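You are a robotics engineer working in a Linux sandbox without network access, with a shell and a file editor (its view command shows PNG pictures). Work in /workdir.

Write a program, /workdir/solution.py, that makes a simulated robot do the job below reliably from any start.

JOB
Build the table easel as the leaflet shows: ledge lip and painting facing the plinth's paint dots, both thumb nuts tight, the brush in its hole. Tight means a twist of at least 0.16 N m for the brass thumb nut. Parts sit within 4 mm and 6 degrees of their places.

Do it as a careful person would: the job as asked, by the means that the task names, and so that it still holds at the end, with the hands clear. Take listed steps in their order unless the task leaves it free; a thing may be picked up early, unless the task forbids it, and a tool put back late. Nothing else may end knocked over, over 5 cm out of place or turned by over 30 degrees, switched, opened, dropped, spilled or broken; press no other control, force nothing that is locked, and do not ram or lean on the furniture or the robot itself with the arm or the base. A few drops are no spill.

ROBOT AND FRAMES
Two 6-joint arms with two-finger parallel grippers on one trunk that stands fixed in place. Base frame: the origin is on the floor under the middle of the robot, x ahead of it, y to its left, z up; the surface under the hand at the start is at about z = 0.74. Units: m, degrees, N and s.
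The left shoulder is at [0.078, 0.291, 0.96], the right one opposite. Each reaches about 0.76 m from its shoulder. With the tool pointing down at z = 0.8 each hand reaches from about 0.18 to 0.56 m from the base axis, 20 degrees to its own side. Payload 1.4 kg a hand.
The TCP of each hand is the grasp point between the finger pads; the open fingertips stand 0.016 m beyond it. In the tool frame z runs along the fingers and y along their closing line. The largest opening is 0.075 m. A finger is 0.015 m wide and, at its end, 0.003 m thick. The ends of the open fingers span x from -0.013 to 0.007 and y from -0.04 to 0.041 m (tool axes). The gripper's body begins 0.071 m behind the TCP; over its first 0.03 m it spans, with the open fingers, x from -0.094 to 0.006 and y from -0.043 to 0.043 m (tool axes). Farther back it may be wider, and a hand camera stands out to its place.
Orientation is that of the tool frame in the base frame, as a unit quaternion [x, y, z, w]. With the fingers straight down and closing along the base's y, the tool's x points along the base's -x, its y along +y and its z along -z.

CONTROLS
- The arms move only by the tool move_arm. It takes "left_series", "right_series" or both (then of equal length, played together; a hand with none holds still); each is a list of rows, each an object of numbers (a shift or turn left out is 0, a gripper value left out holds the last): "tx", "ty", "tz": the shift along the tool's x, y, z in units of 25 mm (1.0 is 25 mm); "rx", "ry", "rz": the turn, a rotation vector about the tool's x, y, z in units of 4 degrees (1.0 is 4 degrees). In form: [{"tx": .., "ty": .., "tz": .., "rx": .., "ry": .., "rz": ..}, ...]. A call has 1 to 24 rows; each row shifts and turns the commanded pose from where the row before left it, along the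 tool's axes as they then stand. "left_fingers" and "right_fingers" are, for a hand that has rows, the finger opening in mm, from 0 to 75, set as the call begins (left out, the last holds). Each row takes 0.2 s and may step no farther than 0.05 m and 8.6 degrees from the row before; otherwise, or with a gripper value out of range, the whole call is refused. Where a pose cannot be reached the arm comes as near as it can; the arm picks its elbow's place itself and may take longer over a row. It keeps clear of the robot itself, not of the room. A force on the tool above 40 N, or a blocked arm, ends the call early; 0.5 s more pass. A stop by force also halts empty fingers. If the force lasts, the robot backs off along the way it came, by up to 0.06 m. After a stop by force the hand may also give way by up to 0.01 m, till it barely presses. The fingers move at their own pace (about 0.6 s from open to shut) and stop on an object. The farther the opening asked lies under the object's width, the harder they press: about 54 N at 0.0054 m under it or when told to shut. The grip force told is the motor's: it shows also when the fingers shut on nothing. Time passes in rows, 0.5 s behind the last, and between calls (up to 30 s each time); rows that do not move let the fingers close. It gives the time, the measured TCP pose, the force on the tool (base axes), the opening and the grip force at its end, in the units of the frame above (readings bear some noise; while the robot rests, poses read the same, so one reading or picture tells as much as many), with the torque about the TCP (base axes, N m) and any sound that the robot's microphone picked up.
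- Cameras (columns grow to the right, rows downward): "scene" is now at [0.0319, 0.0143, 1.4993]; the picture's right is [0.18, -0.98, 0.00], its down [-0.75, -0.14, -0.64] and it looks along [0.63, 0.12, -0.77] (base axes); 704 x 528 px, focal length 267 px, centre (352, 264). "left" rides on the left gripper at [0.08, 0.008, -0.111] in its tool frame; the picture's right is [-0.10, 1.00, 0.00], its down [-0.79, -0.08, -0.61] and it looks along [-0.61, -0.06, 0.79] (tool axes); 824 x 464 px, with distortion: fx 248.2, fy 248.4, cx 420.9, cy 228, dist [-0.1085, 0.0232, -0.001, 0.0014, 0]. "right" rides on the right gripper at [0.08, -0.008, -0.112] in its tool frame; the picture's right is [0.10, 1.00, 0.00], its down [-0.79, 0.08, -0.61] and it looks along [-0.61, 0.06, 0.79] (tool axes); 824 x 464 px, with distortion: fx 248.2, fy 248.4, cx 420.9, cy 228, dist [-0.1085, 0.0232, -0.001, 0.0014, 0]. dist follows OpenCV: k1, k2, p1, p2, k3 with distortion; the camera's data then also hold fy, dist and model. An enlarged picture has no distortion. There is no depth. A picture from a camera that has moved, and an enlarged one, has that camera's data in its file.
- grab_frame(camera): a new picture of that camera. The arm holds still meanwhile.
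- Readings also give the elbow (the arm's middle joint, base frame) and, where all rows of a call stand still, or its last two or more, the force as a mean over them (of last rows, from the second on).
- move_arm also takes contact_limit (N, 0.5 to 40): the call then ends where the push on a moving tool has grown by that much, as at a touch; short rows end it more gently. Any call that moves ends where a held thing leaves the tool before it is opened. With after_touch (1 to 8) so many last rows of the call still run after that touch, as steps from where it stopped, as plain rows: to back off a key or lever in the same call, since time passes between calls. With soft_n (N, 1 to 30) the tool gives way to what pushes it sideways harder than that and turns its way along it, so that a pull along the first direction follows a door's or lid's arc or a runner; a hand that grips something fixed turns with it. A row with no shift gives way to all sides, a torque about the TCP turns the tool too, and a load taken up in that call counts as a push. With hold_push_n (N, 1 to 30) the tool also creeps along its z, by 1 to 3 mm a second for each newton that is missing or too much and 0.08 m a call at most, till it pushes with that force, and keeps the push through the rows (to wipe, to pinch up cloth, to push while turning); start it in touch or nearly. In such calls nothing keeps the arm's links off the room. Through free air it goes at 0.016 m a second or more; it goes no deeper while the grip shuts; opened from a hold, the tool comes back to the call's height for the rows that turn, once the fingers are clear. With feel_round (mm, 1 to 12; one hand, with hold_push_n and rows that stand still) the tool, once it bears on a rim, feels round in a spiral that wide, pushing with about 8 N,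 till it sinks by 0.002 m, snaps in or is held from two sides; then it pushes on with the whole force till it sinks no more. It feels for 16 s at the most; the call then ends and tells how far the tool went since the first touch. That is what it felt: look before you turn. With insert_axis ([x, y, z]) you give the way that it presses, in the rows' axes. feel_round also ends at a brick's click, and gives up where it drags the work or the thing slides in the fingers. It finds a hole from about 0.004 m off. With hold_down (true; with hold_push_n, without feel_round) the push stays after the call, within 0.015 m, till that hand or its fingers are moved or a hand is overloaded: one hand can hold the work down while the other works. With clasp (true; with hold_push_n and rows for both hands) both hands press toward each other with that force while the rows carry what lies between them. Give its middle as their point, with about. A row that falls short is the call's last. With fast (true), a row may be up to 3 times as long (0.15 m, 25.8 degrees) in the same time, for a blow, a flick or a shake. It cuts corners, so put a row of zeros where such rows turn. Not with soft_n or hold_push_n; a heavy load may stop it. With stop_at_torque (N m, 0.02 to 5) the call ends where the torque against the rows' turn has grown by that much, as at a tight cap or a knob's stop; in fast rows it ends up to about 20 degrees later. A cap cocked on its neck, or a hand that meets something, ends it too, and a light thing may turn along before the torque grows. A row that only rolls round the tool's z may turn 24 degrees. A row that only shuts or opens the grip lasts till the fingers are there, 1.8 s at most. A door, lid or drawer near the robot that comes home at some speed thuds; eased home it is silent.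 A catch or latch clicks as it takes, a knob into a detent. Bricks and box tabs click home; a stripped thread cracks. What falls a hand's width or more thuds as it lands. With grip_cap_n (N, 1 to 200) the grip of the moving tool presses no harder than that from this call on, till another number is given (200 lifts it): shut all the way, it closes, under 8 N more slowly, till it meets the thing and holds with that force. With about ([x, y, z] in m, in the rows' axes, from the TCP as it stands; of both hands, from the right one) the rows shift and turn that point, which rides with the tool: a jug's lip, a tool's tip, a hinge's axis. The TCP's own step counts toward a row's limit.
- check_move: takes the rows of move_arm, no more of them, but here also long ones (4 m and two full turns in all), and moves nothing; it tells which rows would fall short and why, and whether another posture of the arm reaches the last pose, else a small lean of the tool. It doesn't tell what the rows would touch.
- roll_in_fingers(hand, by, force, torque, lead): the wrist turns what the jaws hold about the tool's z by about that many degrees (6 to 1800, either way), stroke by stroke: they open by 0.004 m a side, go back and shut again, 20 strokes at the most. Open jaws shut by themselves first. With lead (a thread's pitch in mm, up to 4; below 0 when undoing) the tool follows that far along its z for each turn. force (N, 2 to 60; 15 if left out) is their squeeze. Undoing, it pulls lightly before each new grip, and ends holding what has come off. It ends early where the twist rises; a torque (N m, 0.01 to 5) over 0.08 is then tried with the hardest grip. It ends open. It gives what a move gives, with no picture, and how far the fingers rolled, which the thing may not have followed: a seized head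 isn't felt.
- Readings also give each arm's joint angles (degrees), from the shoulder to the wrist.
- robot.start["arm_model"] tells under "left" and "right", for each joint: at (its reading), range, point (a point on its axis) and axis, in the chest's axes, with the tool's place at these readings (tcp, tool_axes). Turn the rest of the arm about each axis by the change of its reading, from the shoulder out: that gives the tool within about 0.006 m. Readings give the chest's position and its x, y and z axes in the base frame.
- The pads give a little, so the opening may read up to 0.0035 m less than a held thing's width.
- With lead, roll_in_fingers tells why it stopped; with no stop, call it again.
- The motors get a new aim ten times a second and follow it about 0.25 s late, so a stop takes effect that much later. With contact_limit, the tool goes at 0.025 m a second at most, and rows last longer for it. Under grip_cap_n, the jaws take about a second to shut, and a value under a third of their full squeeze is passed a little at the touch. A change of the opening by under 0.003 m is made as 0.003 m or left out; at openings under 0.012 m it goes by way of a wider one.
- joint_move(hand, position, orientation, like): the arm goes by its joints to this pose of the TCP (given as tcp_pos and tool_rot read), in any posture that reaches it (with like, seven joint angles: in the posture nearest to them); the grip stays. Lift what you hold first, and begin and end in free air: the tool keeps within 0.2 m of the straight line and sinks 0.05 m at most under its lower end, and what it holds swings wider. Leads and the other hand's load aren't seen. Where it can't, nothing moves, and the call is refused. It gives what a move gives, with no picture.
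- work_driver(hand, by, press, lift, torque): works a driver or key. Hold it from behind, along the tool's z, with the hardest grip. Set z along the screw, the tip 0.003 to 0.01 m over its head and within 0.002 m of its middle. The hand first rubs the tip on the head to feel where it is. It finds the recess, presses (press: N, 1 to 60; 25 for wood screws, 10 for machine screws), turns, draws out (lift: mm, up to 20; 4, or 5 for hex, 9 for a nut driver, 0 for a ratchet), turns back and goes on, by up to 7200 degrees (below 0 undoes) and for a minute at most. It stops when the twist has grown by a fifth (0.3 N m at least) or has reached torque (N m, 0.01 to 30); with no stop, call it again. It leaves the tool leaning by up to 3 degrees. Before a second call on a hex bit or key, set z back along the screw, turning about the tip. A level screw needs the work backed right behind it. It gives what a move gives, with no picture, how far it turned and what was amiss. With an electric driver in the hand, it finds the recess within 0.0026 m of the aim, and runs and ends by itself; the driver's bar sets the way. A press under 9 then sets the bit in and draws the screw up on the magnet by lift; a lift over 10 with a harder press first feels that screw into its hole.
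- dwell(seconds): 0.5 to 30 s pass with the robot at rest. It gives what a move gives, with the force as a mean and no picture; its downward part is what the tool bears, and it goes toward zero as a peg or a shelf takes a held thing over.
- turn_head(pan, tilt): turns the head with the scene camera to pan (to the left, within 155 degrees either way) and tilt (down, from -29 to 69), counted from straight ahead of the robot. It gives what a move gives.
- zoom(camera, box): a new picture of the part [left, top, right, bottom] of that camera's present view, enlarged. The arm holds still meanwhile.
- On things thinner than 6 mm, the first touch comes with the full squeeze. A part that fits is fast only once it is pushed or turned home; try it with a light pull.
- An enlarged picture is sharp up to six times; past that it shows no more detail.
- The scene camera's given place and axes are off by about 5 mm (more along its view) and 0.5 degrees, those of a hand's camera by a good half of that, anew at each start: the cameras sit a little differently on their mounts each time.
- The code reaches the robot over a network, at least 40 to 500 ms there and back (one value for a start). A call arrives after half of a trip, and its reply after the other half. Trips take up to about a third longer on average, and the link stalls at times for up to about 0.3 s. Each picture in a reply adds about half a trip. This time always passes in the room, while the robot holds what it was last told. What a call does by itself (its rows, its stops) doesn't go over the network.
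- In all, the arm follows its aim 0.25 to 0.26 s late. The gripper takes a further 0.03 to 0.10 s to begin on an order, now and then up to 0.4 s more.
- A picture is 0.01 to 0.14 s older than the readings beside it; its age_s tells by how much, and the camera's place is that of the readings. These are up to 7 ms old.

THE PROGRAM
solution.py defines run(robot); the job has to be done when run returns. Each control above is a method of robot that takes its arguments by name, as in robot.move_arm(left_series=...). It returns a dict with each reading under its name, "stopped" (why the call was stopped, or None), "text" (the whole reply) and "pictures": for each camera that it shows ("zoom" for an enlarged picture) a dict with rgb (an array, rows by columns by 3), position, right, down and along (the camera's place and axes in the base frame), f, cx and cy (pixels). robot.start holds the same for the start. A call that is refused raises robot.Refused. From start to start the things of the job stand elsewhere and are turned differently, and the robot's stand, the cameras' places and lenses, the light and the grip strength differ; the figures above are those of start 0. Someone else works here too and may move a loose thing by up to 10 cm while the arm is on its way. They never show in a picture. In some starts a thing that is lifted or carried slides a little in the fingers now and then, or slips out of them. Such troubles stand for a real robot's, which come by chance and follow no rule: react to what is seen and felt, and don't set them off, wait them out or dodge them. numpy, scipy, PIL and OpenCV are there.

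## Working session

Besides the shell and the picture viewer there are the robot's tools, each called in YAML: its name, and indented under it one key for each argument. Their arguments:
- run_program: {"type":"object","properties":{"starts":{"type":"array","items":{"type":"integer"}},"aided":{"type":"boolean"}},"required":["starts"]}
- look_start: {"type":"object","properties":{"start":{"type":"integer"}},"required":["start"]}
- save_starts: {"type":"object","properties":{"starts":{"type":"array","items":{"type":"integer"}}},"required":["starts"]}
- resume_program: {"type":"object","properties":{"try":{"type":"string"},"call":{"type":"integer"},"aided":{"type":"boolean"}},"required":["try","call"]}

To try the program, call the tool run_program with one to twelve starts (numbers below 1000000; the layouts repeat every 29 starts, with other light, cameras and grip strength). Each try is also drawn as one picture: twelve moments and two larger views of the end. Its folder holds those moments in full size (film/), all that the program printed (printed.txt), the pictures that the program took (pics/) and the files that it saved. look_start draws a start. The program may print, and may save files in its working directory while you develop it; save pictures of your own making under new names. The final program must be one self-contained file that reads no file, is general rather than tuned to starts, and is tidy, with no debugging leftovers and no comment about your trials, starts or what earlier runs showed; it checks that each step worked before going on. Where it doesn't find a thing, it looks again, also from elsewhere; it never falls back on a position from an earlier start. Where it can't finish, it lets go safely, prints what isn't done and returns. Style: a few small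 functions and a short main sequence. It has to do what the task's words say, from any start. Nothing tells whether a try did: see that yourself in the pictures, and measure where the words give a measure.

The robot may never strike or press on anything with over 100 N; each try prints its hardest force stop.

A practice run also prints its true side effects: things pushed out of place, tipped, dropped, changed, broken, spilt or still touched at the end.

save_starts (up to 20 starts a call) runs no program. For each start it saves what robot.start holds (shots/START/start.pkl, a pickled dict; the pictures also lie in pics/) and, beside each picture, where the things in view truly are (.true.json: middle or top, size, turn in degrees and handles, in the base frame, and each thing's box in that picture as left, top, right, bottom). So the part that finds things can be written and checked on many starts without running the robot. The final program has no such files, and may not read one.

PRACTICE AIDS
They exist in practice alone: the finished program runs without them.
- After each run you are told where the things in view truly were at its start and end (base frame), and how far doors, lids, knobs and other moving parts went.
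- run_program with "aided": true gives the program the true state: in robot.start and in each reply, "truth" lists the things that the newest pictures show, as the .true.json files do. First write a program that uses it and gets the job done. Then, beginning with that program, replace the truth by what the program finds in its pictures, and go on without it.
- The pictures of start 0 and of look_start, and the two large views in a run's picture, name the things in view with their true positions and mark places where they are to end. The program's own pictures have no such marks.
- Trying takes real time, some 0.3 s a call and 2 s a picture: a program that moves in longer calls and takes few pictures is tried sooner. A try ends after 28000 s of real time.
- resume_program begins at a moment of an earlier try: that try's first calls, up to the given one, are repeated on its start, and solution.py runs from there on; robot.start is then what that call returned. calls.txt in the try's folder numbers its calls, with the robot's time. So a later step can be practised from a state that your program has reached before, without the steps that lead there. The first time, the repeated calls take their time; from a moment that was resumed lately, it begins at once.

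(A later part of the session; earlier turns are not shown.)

View /tmp/m.png

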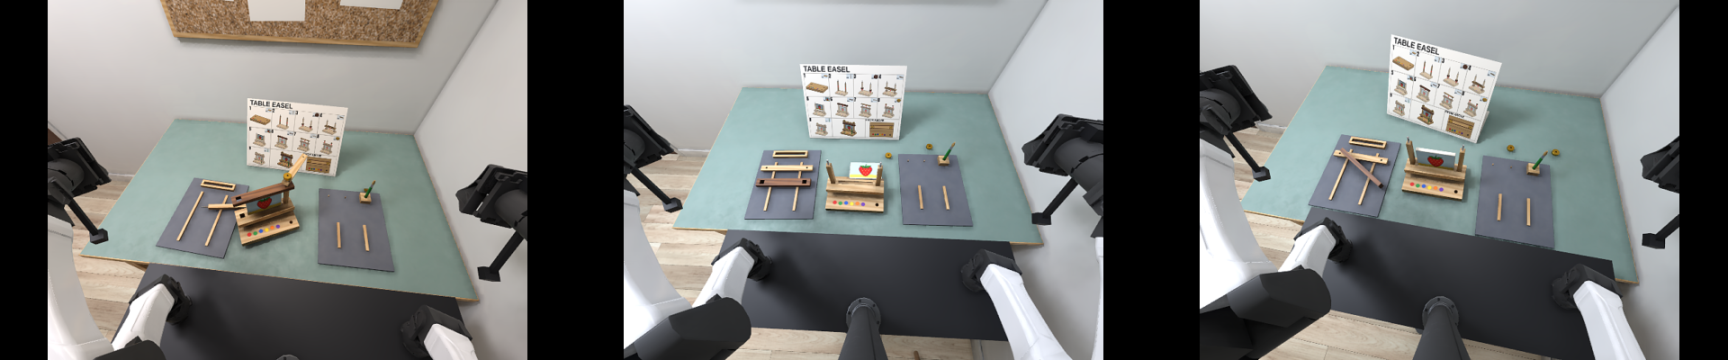

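```bash
cd /workdir; ls; ls runs | tail -15; cat runs/050_start296/printed.txt; cat runs/050_start300/printed.txt; cat runs/050_start314/printed.txt
```

```text
__pycache__
dev
pics
runs
shots
solution.py
src
src_029
start0
049_start285
049_start286
049_start288
050_start293
050_start295
050_start296
050_start297
050_start300
050_start305
050_start306
050_start309
050_start310
050_start312
050_start314
050_start318
Setback: the spacer is not on its seat.
Setback: the spacer was not where it had been.
Setback: the ledge binds.
Setback: out of reach of the left arm.
Setback: the left arm stopped: stopped in row 8 (left hand): the held thing left the tool; the commanded pose is now the measured one.
Setback: the right arm stopped: right hand out of reach, approached as far as the arm can.
Setback: the right arm stopped: stopped in row 15 (right hand): the held thing left the tool; the commanded pose is now the measured one.
Setback: the nut was not found.
Setback: the nut was not found.
Setback: the nut was not found.
Setback: the nut was not found.
Setback: the nut was not found.
Stopped: the nut was not found. Not done: first nut, second nut, brush, moving the hands away
Setback: the right arm stopped: stopped in row 5 (right hand): the held thing left the tool; the commanded pose is now the measured one.
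Setback: the left arm stopped: stopped in row 8 (left hand): the held thing left the tool; the commanded pose is now the measured one.
Setback: the canvas was not where it had been.
Setback: the canvas was not found.
Setback: the canvas was not found.
Setback: the canvas was not found.
Setback: the canvas was not found.
Setback: the canvas was not found.
Stopped: the canvas was not found. Not done: canvas, clamp bar, top rail, first nut, second nut, brush, moving the hands away
Setback: the left arm stopped: stopped in row 8 (left hand): the held thing left the tool; the commanded pose is now the measured one.
Setback: the clamp bar was not found.
Setback: the clamp bar was not found.
Setback: the clamp bar was not found.
Setback: the clamp bar was not found.
Setback: the clamp bar was not found.
Setback: the clamp bar was not found.
Stopped: the clamp bar was not found. Not done: clamp bar, top rail, first nut, second nut, brush, moving the hands away
```

```bash
cd /workdir/src; wc -l *.py; cat a_geometry.py b_shapes.py c_vision.py d_world.py
```

```text
    92 a_geometry.py
   180 b_shapes.py
   175 c_vision.py
   231 d_world.py
   238 e_arm.py
   170 f_plan.py
   223 g_bench.py
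   262 h_skills.py
   176 i_fit.py
   186 j_job.py
   147 z_debug.py
  2080 total
"""Builds the table easel.

Lengths are in mm and angles in degrees; a pose is a 4 x 4 matrix. The parts are found by fitting
their outlines to the pictures, and the same fits calibrate the soft arms against the plinth.
"""
import contextlib
import functools
import itertools

import cv2
import numpy as np
from numpy.linalg import inv, norm
from scipy.spatial import ConvexHull
from scipy.spatial.transform import Rotation

cv2.setNumThreads(1)
rng = np.random.default_rng(0)
UP = np.eye(4)


class Trouble(Exception):
    """A step did not work."""


class NoWay(Trouble):
    """A place cannot be reached without a collision."""


# ---------------------------------------------------------------- poses

def shift(x=0.0, y=0.0, z=0.0):
    x, y, z = np.broadcast_arrays(x, y, z)
    T = np.zeros(x.shape + (4, 4)) + np.eye(4)
    T[..., 0, 3], T[..., 1, 3], T[..., 2, 3] = x, y, z
    return T


def turn(axis, angle):
    i, j = {'x': (1, 2), 'y': (2, 0), 'z': (0, 1)}[axis]
    a = np.radians(angle)
    T = np.zeros(np.shape(a) + (4, 4)) + np.eye(4)
    T[..., i, i] = T[..., j, j] = np.cos(a)
    T[..., j, i], T[..., i, j] = np.sin(a), -np.sin(a)
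    return T


def pose(place, rotation):
    T = shift(*np.moveaxis(np.asarray(place, float), -1, 0))
    T[..., :3, :3] = rotation.as_matrix()
    return T


def twist(v):
    """The pose of a shift v[:3] and a rotation vector v[3:]."""
    v = np.array(v, float)
    return pose(v[..., :3], Rotation.from_rotvec(v[..., 3:], degrees=True))


def untwist(T):
    return np.concatenate([T[..., :3, 3], Rotation.from_matrix(T[..., :3, :3]).as_rotvec(degrees=True)], -1)


def apply(T, points):
    return points @ np.swapaxes(T[..., :3, :3], -1, -2) + T[..., None, :3, 3]


def between(A, B, steps):
    """Poses on the straight way from A (left out) to B."""
    return A @ twist(np.linspace(0, 1, steps + 1)[1:, None] * untwist(inv(A) @ B))


def products(*lists):
    """Every product of one pose from each list."""
    out = np.eye(4)[None]
    for poses in lists:
        out = (out[:, None] @ np.reshape(poses, (1, -1, 4, 4))).reshape(-1, 4, 4)
    return out


def pointing(heading, tilt):
    """Tool orientations: fingers down, then swung by tilt toward the heading."""
    return products(turn('z', heading), turn('y', 180 - np.asarray(tilt, float)))


def yaw(T):
    return np.degrees(np.arctan2(T[1, 0] - T[0, 1], T[0, 0] + T[1, 1]))


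def lean(T):
    return np.degrees(np.arccos(np.clip(T[..., 2, 2], -1, 1)))


# ---------------------------------------------------------------- shapes

def some(items, count):
    return items[np.linspace(0, len(items) - 1, min(count, len(items))).astype(int)]


def square(x, y, half_x, half_y=None):
    return np.array([[-1, -1], [1, -1], [1, 1], [-1, 1]]) * [half_x, half_y or half_x] + [x, y]


def circle(x, y, radius, corners=24):
    a = np.arange(corners) * 2 * np.pi / corners
    return np.c_[np.cos(a), np.sin(a)] * radius + [x, y]


def level(outline, *heights):
    return np.vstack([np.c_[outline, np.full(len(outline), z)] for z in heights])


def box(x, y, z):
    return np.array(list(itertools.product(x, y, z)), float)


class Shape:
    """Convex solids with points along their edges, and spots whose colour is known."""

    def __init__(self, spacing=3.0):
        self.spacing, self.solids, self.corners = spacing, [], np.zeros((0, 3))
        self.edges = np.zeros((0, 5, 3))  # point, direction, the normals of both faces, number of the feature
        self.features, self.plain = 0, []  # plain: patches of points where no hole is to be seen
        self.spots, self.spot_colours = np.zeros((0, 2, 3)), np.zeros(0, int)  # point and normal

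    def _edge(self, a, b, normals):
        count = max(1, round(norm(b - a) / self.spacing))
        rows = [[a + (b - a) * (i + 0.5) / count, (b - a) / norm(b - a), *normals, [self.features] * 3]
                for i in range(count)]
        self.edges = np.concatenate([self.edges, rows])

    def paint(self, points, normal, colour):
        if colour:
            self.spots = np.concatenate([self.spots, [[p, normal] for p in points]])
            self.spot_colours = np.r_[self.spot_colours, [COLOURS.index(colour)] * len(points)]
        return self

    def solid(self, corners, colour=None):
        hull, self.features = ConvexHull(corners), self.features + 1
        normals = hull.equations[:, :3]
        self.solids.append(np.unique(hull.equations.round(5), axis=0))
        for i, (triangle, neighbours) in enumerate(zip(hull.simplices, hull.neighbors)):
            for k, j in enumerate(neighbours):
                if j > i and normals[i] @ normals[j] < 0.9999:
                    self._edge(*corners[np.delete(triangle, k)], normals[[i, j]])
            a, b, c = corners[triangle]
            count = int(norm(np.cross(b - a, c - a)) / (16 * self.spacing ** 2) + rng.random())
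            if count:
                self.paint(rng.dirichlet([2, 2, 2], count) @ [a, b, c], normals[i], colour)
        self.planes = np.vstack(self.solids)
        self.firsts = np.cumsum([0] + [len(s) for s in self.solids[:-1]])
        thinned = np.unique((self.edges[:, 0] / max(5, self.spacing)).round(), axis=0, return_index=True)[1]
        self.corners = np.vstack([self.corners, corners])
        self.points = np.vstack([some(self.corners, 80), self.edges[thinned, 0]])
        self.low, self.high = self.corners.min(0), self.corners.max(0)
        return self

    def mark(self, outline, z, colour='dark', facing=1):
        """A hole, groove or dot in a level face."""
        ring, normal = level(outline, z), np.array([0, 0, facing])
        self.features += 1
        for a, b in zip(ring, np.roll(ring, -1, 0)):
            self._edge(a, b, [normal, normal])
        keep = ~np.all((self.spots[:, 0] > ring.min(0) - 1) & (self.spots[:, 0] < ring.max(0) + 1), 1)
        self.spots, self.spot_colours = self.spots[keep], self.spot_colours[keep]
        inner = ring[::max(1, len(ring) // 4)]
        self.paint(ring.mean(0) + 0.35 * (inner - ring.mean(0)), normal, colour)
        return self

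    def distance(self, points):
        """About how far points lie outside the shape (below 0: inside)."""
        heights = points @ self.planes[:, :3].T + self.planes[:, 3]
        return np.maximum.reduceat(heights, self.firsts, -1).min(-1)

    def hides(self, eye, points, grow):
        """Whether the shape, grown a little, stands between the eye and each point."""
        here = points @ self.planes[:, :3].T + self.planes[:, 3] - grow
        there = self.planes[:, :3] @ eye + self.planes[:, 3] - grow
        crossing = here / (here - there + 1e-9)
        enters = np.maximum.reduceat(np.where(here > 0, np.where(there > 0, 2, crossing), 0), self.firsts, 1)
        leaves = np.minimum.reduceat(np.where((there > 0) & (here <= 0), crossing, 1), self.firsts, 1)
        return ((enters < leaves) & (leaves < 1)).any(1)


COLOURS = ['dark', 'wood', 'walnut', 'brass', 'polished', 'green', 'red', 'board']
TABLE = 740.0
POST_X, POST_Y, BRUSH_HOLE = 25.0, 85.0, (-45.0, -85.0)


def plinth_shape():
    shape = Shape(4).solid(box((-70, 70), (-110, 110), (-25.5, 0)), 'wood').mark(circle(*BRUSH_HOLE, 6.65, 16), 0)
    for y in (-POST_Y, POST_Y):
        shape.mark(square(POST_X, y, 8.3), 0)
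    for i, colour in enumerate(['red', 'green', None, None, None, None]):
        shape.mark(circle(-43.5 - 2.3 * (i % 2), 76.7 - 21.7 * i, 7.9, 12), 0, colour)
    return shape


def bar_shape(x, half_height, hole, colour):
    shape = Shape().solid(box(x, (-108, 108), (0.4 - half_height, half_height)), colour)
    for y in (-POST_Y, POST_Y):
        shape.mark(hole + [0, y], half_height).mark(hole + [0, y], -half_height, facing=-1)
    return shape


def board_shape(x, y, *fittings):
    """A board whose middle lies at x, y from the canvas or brush that stands on it."""
    shape = Shape(6).solid(box((x - 160, x + 160), (y - 130, y + 130), (0.5, 8)), 'board')
    for corners in fittings:
        shape.solid(corners + [x, y, 0], 'wood')
    return shape


def lathe(shape, colour, *profile, corners=16):
    """Adds a round solid, given as pairs of height and radius."""
    return shape.solid(np.vstack([level(circle(0, 0, r, corners), z) for z, r in profile]), colour)


def spacer_shape():
    shape = Shape(2).solid(level(square(0, 0, 14.85), -11.5, 12), 'walnut')
    shape.plain = apply(turn('z', [0, 90, 180, 270]), box([15], np.linspace(-10, 10, 6), np.linspace(-7.5, 7.5, 5)))
    return shape.mark(square(0, 0, 8.6), 12).mark(square(0, 0, 8.6), -12, facing=-1)


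def nut_shape():
    shape = lathe(Shape(2), 'brass', (-2.5, 13.2), (-1.5, 13.8), (6.4, 13.8), (7.5, 13.2), corners=24)
    lathe(shape, 'brass', (-7.5, 7.8), (-2.5, 7.8))
    shape.spot_colours[abs(shape.spots[:, 1, 2]) > 0.9] = COLOURS.index('polished')
    return shape.mark(circle(0, 0, 3.25, 16), 7.5).mark(circle(0, 0, 3.25, 16), -7.5, facing=-1)


@functools.cache
def hand_shape(opening):
    """Fingers, body, motor and camera, in the tool frame."""
    shape = Shape(7)
    for side in (-1, 1):
        sections = [((-2, 6), 3, 16), ((-16, 7), 7, 0), ((-88, 7), 30, -58)]
        rings = [box(x, side * (opening / 2 + np.array([0, thick])), [z]) for x, thick, z in sections]
        shape.solid(np.vstack(rings[:2])).solid(np.vstack(rings[1:]))
    wide = max(45, opening / 2 + 35)
    shape.solid(box((-94, 7), (-wide, wide), (-101, -58))).solid(level(circle(-44, 0, 35, 8), -200, -101))
    return shape.solid(box((-10, 90), (-14, 14), (-140, -126))).solid(box((79, 105), (-21, 21), (-140, -112)))


LINKS = [Shape(20).solid(box((-42, 42), (-48, 48), (-30, 300))),
         Shape(14).solid(np.vstack([box((-95, 40), (-42, 42), [-30]), box((-95, -25), (-38, 38), [275])])),
         Shape(14).solid(box((-36, 36), (-42, 42), (0, 105)))]
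SHAPES = {
    'plinth': plinth_shape(),
    'upright': lathe(Shape().solid(np.vstack([level(square(0, 0, 6.4), -103, 77), level(square(0, 0, 8), -100, 74)]),
                                   'wood'), None, (77, 3), (103, 3), corners=12),
    'spacer': spacer_shape(),
    'ledge': bar_shape((-37.4, 16), 8, square(0, 0, 8.6), 'wood').mark(square(0, 0, 6.45, 65.7), 8, None)
    .solid(box((-37.4, -32.6), (-108, 108), (8, 12))),
    'canvas': Shape().solid(box((-6, 6), (-65, 65), (-50, 50))).paint(box([-6], (-18, 0, 18), (-8, 4)), [-1, 0, 0], 'red'),
    'clamp bar': bar_shape((-16, 16), 8, square(0, 0, 8.6), 'walnut').mark(square(0, 0, 7.1, 67), -8, None, -1),
    'rail': bar_shape((-12, 12), 5, circle(0, 0, 3.65, 12), 'wood'),
    'nut': nut_shape(),
    'brush': lathe(lathe(lathe(Shape(3), 'green', (-67.5, 5.8), (-5, 5.8), (28.5, 4.7)), None, (28.5, 4.7), (46.8, 4.5)),
                   None, (46.8, 4.4), (54.5, 5.1), (67.5, 2)),
    'bar board': board_shape(-131, 0, box((-130, 87), (-60, -50), (8, 16)), box((-130, 87), (50, 60), (8, 16)),
                             box((116, 145), (-75, 75), (8, 22))),
    'upright board': board_shape(-120, 60, box((-100, 0), (-50, -40), (8, 16)), box((-100, 0), (50, 60), (8, 16)),
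                                 box((100, 140), (-80, -40), (8, 30)), box((118, 122), (18, 22), (8, 18)),
                                 box((118, 122), (88, 92), (8, 18))),
    'room': Shape(500).solid(box((-400, 1200), (-1500, 1500), (-200, 0)))
    .solid(box((-900, 1200), (-900, -680), (0, 1000))),
    'deck': Shape(20).solid(box((-100, 165), (-460, 460), (800, 895))).solid(level(circle(65, 300, 70, 8), 895, 1010))
    .solid(level(circle(65, -300, 70, 8), 895, 1010)),
    'leaflet': Shape(10).solid(np.vstack([box((-96, 96), (-210, 210), [2]), box([36], (-210, 210), [265])])),
}


# ---------------------------------------------------------------- pictures

def ramp(value, low, high):
    return np.clip((value - low) / (high - low), 0, 1)


def colour_maps(rgb):
    """How well each pixel agrees with each of the COLOURS."""
    r, g, b = np.moveaxis(np.log(cv2.GaussianBlur(rgb.astype(np.float32), (0, 0), 0.7) + 6), -1, 0)
    bright = np.exp(np.maximum(r, g))
    warm, yellow = r - g, g - b
    glare = 0.6 * ramp(bright, 245, 255)
    brass = ramp(yellow, 0.4, 0.7) * ramp(warm, -0.15, -0.05) * ramp(warm, 0.5, 0.38) * ramp(bright, 30, 55)
    return [ramp(bright, 105, 55),
            np.maximum(glare, ramp(r - b, 0.02, 0.12) * ramp(warm, -0.08, -0.02) * ramp(warm, 0.4, 0.3)
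                       * ramp(yellow, 0.8, 0.55) * ramp(bright, 55, 85)),
            ramp(warm, 0.14, 0.22) * ramp(warm, 0.8, 0.6) * ramp(yellow - warm, 0.15, 0.02) * ramp(bright, 20, 35),
            brass, np.maximum(glare, brass),
            ramp(warm, -0.3, -0.5) * ramp(yellow, 0.2, 0.4),
            ramp(warm, 0.5, 0.8) * ramp(yellow, 0.5, 0.3) * ramp(bright, 45, 70),
            ramp(yellow, 0.05, -0.02) * ramp(abs(warm), 0.18, 0.1) * ramp(bright, 45, 70) * ramp(bright, 250, 230)]


class Lens:
    """Where points in a camera's frame fall in its picture."""

    def __init__(self, picture):
        self.focal = np.array([picture['f'], picture.get('fy', picture['f'])])
        self.centre, self.size = np.array([picture['cx'], picture['cy']]), np.array(picture['rgb'].shape[1::-1])
        self.distortion = picture.get('dist')

    def pixels(self, points):
        depth = np.maximum(points[..., 2], 1)
        x, y = points[..., 0] / depth, points[..., 1] / depth
        if self.distortion is not None:
            k1, k2, p1, p2 = self.distortion[:4]
            r = x * x + y * y
            gain = 1 + k1 * r + k2 * r * r
            x, y = x * gain + 2 * p1 * x * y + p2 * (r + 2 * x * x), y * gain + p1 * (r + 2 * y * y) + 2 * p2 * x * y
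        return np.stack([x, y], -1) * self.focal + self.centre

    def holds(self, pixels, border=3):
        return ((pixels > border) & (pixels < self.size - 1 - border)).all(-1)

    def box(self, points):
        """A part of the picture that holds the points and shows them no finer than the shapes are modelled."""
        pixels, scale = np.clip(self.pixels(points), 0, self.size), self.focal[0] / np.median(abs(points[:, 2]))
        low, high = pixels.min(0) - 8 - 10 * scale, pixels.max(0) + 8 + 10 * scale
        half = self.size / 2 * np.clip(max(*(high - low) / self.size, scale / 2.4), 1 / 6, 1)
        middle = np.clip((low + high) / 2, half, self.size - half)
        return np.r_[middle - half, middle + half].round().astype(int).tolist()


class View(Lens):
    """A picture, prepared for matching shapes against it. Poses here are in the camera's frame."""

    def __init__(self, picture, camera):
        super().__init__(picture)
        self.camera, rgb = camera, np.ascontiguousarray(picture['rgb'])
        self.lab = cv2.GaussianBlur(cv2.cvtColor(rgb, cv2.COLOR_RGB2LAB).astype(np.float32), (0, 0), 0.7)
        gx, gy = (cv2.Sobel(self.lab, -1, i, 1 - i, scale=1 / 8) for i in (1, 0))
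< truncated lines 346-420 >
...ape.edges[showing(shape.edges, T)]
        return some(edges[in_sight(T, edges[:, 0])], 400)

    edges, middle, cloud = visible(T), np.zeros(6), spread
    if len(edges) < 15:
        return T, spread, 0
    slopes = view.misses(edges, T, 1)[1][:, :6]
    spots = some(np.flatnonzero(in_sight(T, shape.spots[:, 0])), 60)
    edges = some(shape.edges[in_sight(T, shape.edges[:, 0], False)], 600)
    edges = some(edges[showing(edges, T @ twist(rng.multivariate_normal(middle, spread, 8))).any(0)], 130)
    for _ in range(14):
        width = np.sqrt(np.mean((slopes @ cloud * slopes).sum(1)))
        if width < 0.8:
            break
        blur, tries = int(np.clip(np.log2(width) - 0.3, 0, 5)), rng.multivariate_normal(middle, cloud, 200)
        poses = T @ twist(tries)
        scores = view.edge_score(edges, poses, blur) - 0.004 * (tries @ inv(spread) * tries).sum(1)
        scores += 0.5 * view.colour_score(shape.spots[spots], shape.spot_colours[spots], poses, max(blur - 1, 0))
        best = tries[np.argsort(-scores)[:16]]
        middle, cloud = best[:8].mean(0), 0.35 * cloud + 0.65 * np.cov(best.T)
    swelling = np.diag([0] * 6 + [np.hypot(0.1, 0.3 * T[2, 3] / view.focal[0]) ** -2])
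    start, T, prior = T, T @ twist(middle), np.pad(inv(spread) / 4, (0, 1)) + swelling
    for window in (4, 3, 2, 1.5):
        edges = visible(T) if window > 2 else edges
        if len(edges) < 15:
            return T, spread, 0
        (misses, slopes), step, back = view.misses(edges, T, window), np.zeros(7), np.r_[untwist(inv(T) @ start), 0]
        for _ in range(4):
            weights = min(2, 100 / len(edges)) / (1 + ((misses - slopes @ step) / (window / 3)) ** 2) ** 2
            information = slopes.T * weights @ slopes
            step = np.linalg.solve(information + prior, slopes.T @ (weights * misses) + prior @ back)
        T = T @ twist(step[:6])
    hits, features = abs(misses - slopes @ step) < 0.8, edges[:, 4, 0].astype(int)
    due = np.where(hits | ~view.overexposed(apply(T, edges[:, 0])), 1, 0.1)
    expected = inv(np.linalg.cholesky(slopes.T * due @ slopes + 20 * prior))
    weakest = np.linalg.eigvalsh(expected @ (slopes.T * hits @ slopes + 20 * prior) @ expected.T)[0]
    share = np.average(hits, weights=due * np.bincount(features)[features] ** -0.5)
    return T, inv(information + swelling + 1e-5 * np.eye(7))[:6, :6], (2 * share + weakest) / 3


# ---------------------------------------------------------------- what is where

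class Belief:
    """The small errors of every pose and calibration, estimated together as in a Kalman filter."""

    def __init__(self):
        self.x, self.P, self.table_front = np.zeros(0), np.zeros((0, 0)), 100.0

    def claim(self, count):
        self.x, self.P = np.pad(self.x, (0, count)), np.pad(self.P, (0, count))
        return np.arange(len(self.x) - count, len(self.x))

    def fade(self, slots, keep, covariance):
        self.x[slots] *= keep
        self.P[slots] *= keep
        self.P[:, slots] *= keep
        self.P[np.ix_(slots, slots)] += covariance

    def predict(self, camera, thing):
        """The thing's pose in the camera, and how it depends on the errors."""
        states = self.x + np.eye(len(self.x) + 1, len(self.x), -1) * 1e-3
        poses = inv(camera.pose(states)) @ thing.pose(states)
        return poses[0], untwist(inv(poses[0]) @ poses[1:]).T / 1e-3

    def update(self, camera, thing, seen, noise, fixed):
        """Takes in a sighting, unless it is too unlikely. The fixed errors stay as they are."""
        start = self.x.copy()
        for _ in range(3):
            expected, H = self.predict(camera, thing)
            surprise = untwist(inv(expected) @ seen) + H @ (self.x - start)
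            weight = inv(H @ self.P @ H.T + noise)
            gain = self.P @ H.T @ weight
            gain[fixed] = 0
            self.x = start + gain @ surprise
        if surprise @ weight @ surprise > 45:
            self.x = start
            return False
        rest = np.eye(len(start)) - gain @ H
        self.P = rest @ self.P @ rest.T + gain @ noise @ gain.T
        return True


belief = Belief()


def spread(sigma, axes=UP):
    """The covariance of a twist in the given axes, from its deviations along their parent's axes."""
    back = np.kron(np.eye(2), axes[:3, :3].T)
    return back * np.square(sigma) @ back.T


class Thing:
    """A part or a camera. It stands on the table or rides on a parent: an arm or the plinth."""

    def __init__(self, kind):
        self.kind, self.shape, self.slots = kind, SHAPES.get(kind), belief.claim(6)
        self.base, self.parent, self.seat, self.known = shift(450, 100, TABLE), None, None, False
        self.fallen, self.tried = False, {'left': 0, 'right': 0}  # tried: how often a hand has used each grasp
        self.mirages = []  # places where it seemed to lie, but which no hand gets to

    def own(self, state=None):
        return self.base @ twist((belief.x if state is None else state)[..., self.slots])

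    def pose(self, state=None):
        return self.parent.pose(state) @ self.own(state) if self.parent else self.own(state)

    def put(self, T, sigma, parent=None):
        self.parent, self.base, self.known = parent, inv(parent.pose()) @ T if parent else T, True
        belief.fade(self.slots, 0, spread(sigma, self.base))
        return self

    def lose(self):
        self.put(self.pose(), np.zeros(6))
        self.known, self.seat = False, None

    def loosen(self, sigma):
        belief.fade(self.slots, 1, spread(sigma, self.base))


def sight_test(view, camera, shape, bodies):
    """A test of whether points of the shape are in the picture and clear of the bodies (shapes with poses)."""
    camera = camera.pose()

    def in_sight(T, points, own=True):
        clear = view.holds(view.pixels(apply(T, points))) & (apply(T, points)[:, 2] > 10)
        for other, place, grow in [(shape, camera @ T, -0.3)] * own + bodies:
            there = inv(place) @ camera
            clear[clear] = ~other.hides(there[:3, 3], apply(there @ T, points[clear]), grow)
        return clear
    return in_sight


def guesses(view, shape, rest, centre, reach, bodies):
    """Likely poses, with scores, of a shape that lies as in rest but anywhere within reach of centre."""
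    to_camera, radius = inv(view.camera.pose()), norm(shape.high - shape.low) / 2
    spots, colours = apply(rest, shape.spots[:, 0]), shape.spot_colours
    upward = np.flatnonzero(shape.spots[:, 1] @ rest[2, :3] > -0.5)
    tops = upward[shape.spots[upward, 1] @ rest[2, :3] > min(0.7, (shape.spots[:, 1] @ rest[2, :3]).max() - 0.1)]
    main, key = np.bincount(colours[tops]).argmax(), colours[tops].min()
    keys = upward[colours[upward] == key]
    keys = keys[spots[keys, 2] > np.sort(spots[keys, 2])[-6:][0] - 1]
    grid = np.stack(np.meshgrid(*[np.arange(-reach, reach, 2.0) + c for c in centre[:2]], spots[keys, 2].mean()), -1)
    grid = grid[grid[..., 0] > belief.table_front]
    grid = grid[view.sample(view.pixels(apply(to_camera, grid)), key + 2) > 0.3]
    around = view.pixels(apply(to_camera, grid[:, None] + level(circle(0, 0, 12 if key != main else 7, 8), 0)))
    edgy = np.hypot(view.sample(around, 0, 1), view.sample(around, 1, 1)).max(1) > 0.4
    grid = rng.permutation(grid[edgy & (view.sample(around, main + 2).mean(1) > 0.25)])[:3000]
    grid = grid[sight_test(view, view.camera, shape, bodies)(to_camera, grid, False)]
    if not len(grid):
        return []
    count = min(len(grid) * int(radius / 2), 20000)
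    poses = (shift(*np.resize(grid, (count, 3)).T[:2]) @ turn('z', rng.uniform(0, 360, count))
             @ shift(*-spots[rng.choice(keys, count)].T[:2]) @ rest)
    edges = shape.edges[(shape.edges[:, 2:4] @ rest[2, :3]).max(1) > -0.5]
    edges = some(edges[showing(edges, to_camera @ some(poses, 6)).any(0)], 48)
    chosen = np.concatenate([some(upward[colours[upward] == c], 12) for c in set(colours[upward])])
    coarse = np.log2(view.focal[0] / np.median(apply(to_camera, grid)[:, 2]) * min(radius / 6, 6))
    for stage, step in enumerate((9, 4.5, 2, 0)):
        blur = int(np.clip(coarse - 0.6 * stage + 0.5, 0, 5))
        scores = view.colour_score(shape.spots[chosen], colours[chosen], to_camera @ poses, max(blur - 2, 0))
        poses, scores = (a[np.argsort(-scores)[:1500]] for a in (poses, scores))
        scores = 0.5 * scores + view.edge_score(edges, to_camera @ poses, blur) - taken(view, shape, poses, bodies)
        order = np.argsort(-scores)
        cells = np.c_[poses[order, :2, 3] / max(8, radius / 4), poses[order, :2, :2].reshape(-1, 4) * 2].round()
        best = order[np.sort(np.unique(cells, axis=0, return_index=True)[1])[:20 - 5 * stage]]
        if not step:
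            return list(zip(scores[best], poses[best]))
        poses = np.repeat(poses[best], 60, 0)
        jitter = rng.normal(0, step, (len(poses), 4)) * [1, 1, 0.5, min(60 / radius, 2)] * rng.random((len(poses), 1))
        poses[:, :3, :3] = (turn('z', jitter[:, 3]) @ poses)[:, :3, :3]
        poses[:, :3, 3] += jitter[:, :3]


def taken(view, shape, poses, bodies):
    """How likely what the picture shows at each pose belongs to a thing that is known already."""
    eye, filled = view.camera.pose()[:3, 3], np.zeros(len(poses))
    for other, T, _ in bodies:
        near = norm(poses[:, :3, 3] - T[:3, 3], axis=1) < norm(other.high) + 40
        if other in CLAIMS and near.any():
            points = apply(poses[near], 0.7 * some(shape.edges, 9)[:, 0]).reshape(-1, 3)
            points += 30 * (points - eye) / norm(points - eye, axis=1, keepdims=True)
            covered = other.hides(apply(inv(T), eye[None])[0], apply(inv(T), points), 1)
            filled[near] += CLAIMS[other] * (covered.reshape(-1, 9).mean(1) > 0.7)
    return filled


def sighting(view, thing, T, covariance, bodies):
    """Fits the thing near T, a pose in the camera. Gives a score from 0 to 1, the pose and its noise."""
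    shape, in_sight = thing.shape, sight_test(view, view.camera, thing.shape, bodies)
    seen, noise, score = fit(view, shape, T, covariance, in_sight)
    shown = in_sight(seen, shape.spots[:, 0]) & facing(shape.spots[:, 0], shape.spots[:, 1], seen)
    if shown.sum() > 3:
        score = 0.75 * score + 0.25 * view.colour_score(shape.spots[shown], shape.spot_colours[shown], seen)
    for patch in shape.plain:
        shown, eye = patch[in_sight(seen, patch)], inv(seen)[:3, 3]
        if len(shown) > 15 and eye @ patch.mean(0) > 0.5 * norm(eye) * norm(patch.mean(0)):
            score -= 0.3 * ramp(view.unevenness(apply(seen, shown)), 0.25, 0.45)
    size = norm(shape.high - shape.low)
    ray = np.r_[inv(seen)[:3, 3], 0, 0, 0] * (0.002 + 0.1 / size)
    return score, seen, noise + np.outer(ray, ray) + spread([0.1] * 3 + [0.03 + 12 / size] * 3)


def heading_of(T, rest):
    """By how much the rest is turned about the vertical to match T."""
    if lean(rest) % 180 < 1:
        return yaw(T @ inv(rest))
    return np.degrees(np.arctan2(T[1, 2], T[0, 2]) - np.arctan2(rest[1, 2], rest[0, 2]))


def grounded(shape, T, eye, bodies):
    """The pose T, moved along the line of sight till the shape rests on the table or on what stands there."""
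    below = [(other, P) for other, P, _ in bodies if other in SHAPES.values()]
    if shape is SHAPES['plinth'] or not any(other in BOARDS for other, _ in below):
        return T
    low, high = np.sort(apply(T, shape.corners)[:, 2])[[0, -1]]
    levels = TABLE + np.arange(0, 9 if high - low > 80 else 47, 2)
    poses = shift(*np.outer(T[:3, 3] - eye, (levels - low) / (T[2, 3] - eye[2]))) @ T
    middle, half = (shape.high + shape.low) / 2, (shape.high - shape.low) / 2
    soles = apply(poses, middle + (some(shape.points, 150) - middle) * np.maximum(1 - 9 / half, 0))
    soles[..., 2] = levels[:, None] + 1
    free = np.all([other.distance(apply(inv(P), soles)).min(1) > 0 for other, P in below], 0)
    return poses[free.argmax() if free.any() else -1]


def search(thing, views, centre, reach, bodies, enough=0.55):
    """Looks for the thing within reach of centre, and puts it where it matches best. Gives the score."""
    def laid(T, view, rest):
        T = shift(*T[:3, 3]) @ turn('z', heading_of(T, rest)) @ shift(*-rest[:3, 3]) @ rest
        eye = view.camera.pose()[:3, 3]
        return grounded(shape, shift(*(T[:3, 3] - eye) * (rest[2, 3] - T[2, 3]) / (T[2, 3] - eye[2])) @ T, eye, bodies)

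    def match(T, view, rest):
        camera, T = view.camera.pose(), laid(T, view, rest)
        depth = 0.012 * np.r_[(inv(T) @ camera)[:3, 3], 0, 0, 0]
        doubt = spread([4, 4, 4, tip, tip, 3], T) + np.outer(depth, depth)
        score, seen, noise = sighting(view, thing, inv(camera) @ T, doubt, bodies)
        edges = shape.edges[showing(shape.edges, seen)]
        shown = sight_test(view, view.camera, shape, bodies)(seen, edges[:, 0], False).mean()
        whole = view.holds(view.pixels(apply(seen, edges[:, 0]))).all()
        score *= min(1, 0.6 + 0.6 * shown) * (0.8 + 0.2 * whole) * (taken(view, shape, camera @ seen[None], bodies)[0] < 1)
        return score, camera @ seen, view, rest, noise

    shape, (drop, tip) = thing.shape, WOBBLE.get(thing.kind, (5, 5))
    rests = [shift(z=TABLE + height) @ way for way, height in RESTS[thing.kind]]
    found = [(*guess, view, rest) for view in views for rest in rests
             for guess in guesses(view, shape, rest, centre, reach, bodies)]
    matches = [match(*guess[1:]) for guess in sorted(found, key=lambda guess: -guess[0])[:4 + 2 * len(rests)]]
    if not matches:
        return 0
    _, T, view, rest, _ = max(matches, key=lambda m: m[0])
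    matches += [match(T @ twin, view, rest) for twin in TWINS.get(thing.kind, [])]
    score, T, view, rest, noise = max(matches, key=lambda m: m[0])
    if score > enough:
        spin = 0 if thing.kind in ROUND and lean(rest) < 1 else 10
        thing.put(laid(T, view, rest), [30, 30, drop, tip, tip, spin])
        belief.update(view.camera, thing, inv(view.camera.pose()) @ T, noise, view.camera.slots)
    return score


ON_SIDE = turn('x', 90)
RESTS = {'plinth': [(UP, 26)], 'canvas': [(UP, 58)], 'brush': [(ON_SIDE, 8), (UP, 75.5)], 'ledge': [(UP, 24)],
         'clamp bar': [(UP, 24)], 'rail': [(UP, 21)], 'upright': [(ON_SIDE, 24)], 'spacer': [(UP, 16), (ON_SIDE, 19)],
         'nut': [(UP, 10), (turn('x', 50), 14), (ON_SIDE, 16)]}
WOBBLE = {'plinth': (0.01, 0.01), 'canvas': (1, 1), 'brush': (2, 1), 'spacer': (4, 10), 'nut': (4, 12), 'upright': (2, 0.7)}
TWINS = {'upright': [shift(z=-26) @ turn('y', 180), UP], 'ledge': [turn('z', 180), shift(-21) @ turn('z', 180)]}
OVERTURNED = {'nut': (shift(z=2) @ turn('x', 180), 0.07), 'clamp bar': (turn('x', 180), 0.09)}  # with a bonus on the score
ROUND, BOARDS = ('nut', 'brush'), [SHAPES['bar board'], SHAPES['upright board']]
SUPPORTS = BOARDS + [SHAPES['room'], SHAPES['plinth']]
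CLAIMS = {SHAPES[kind]: 0.2 if kind == 'plinth' else 1 for kind in RESTS}
```

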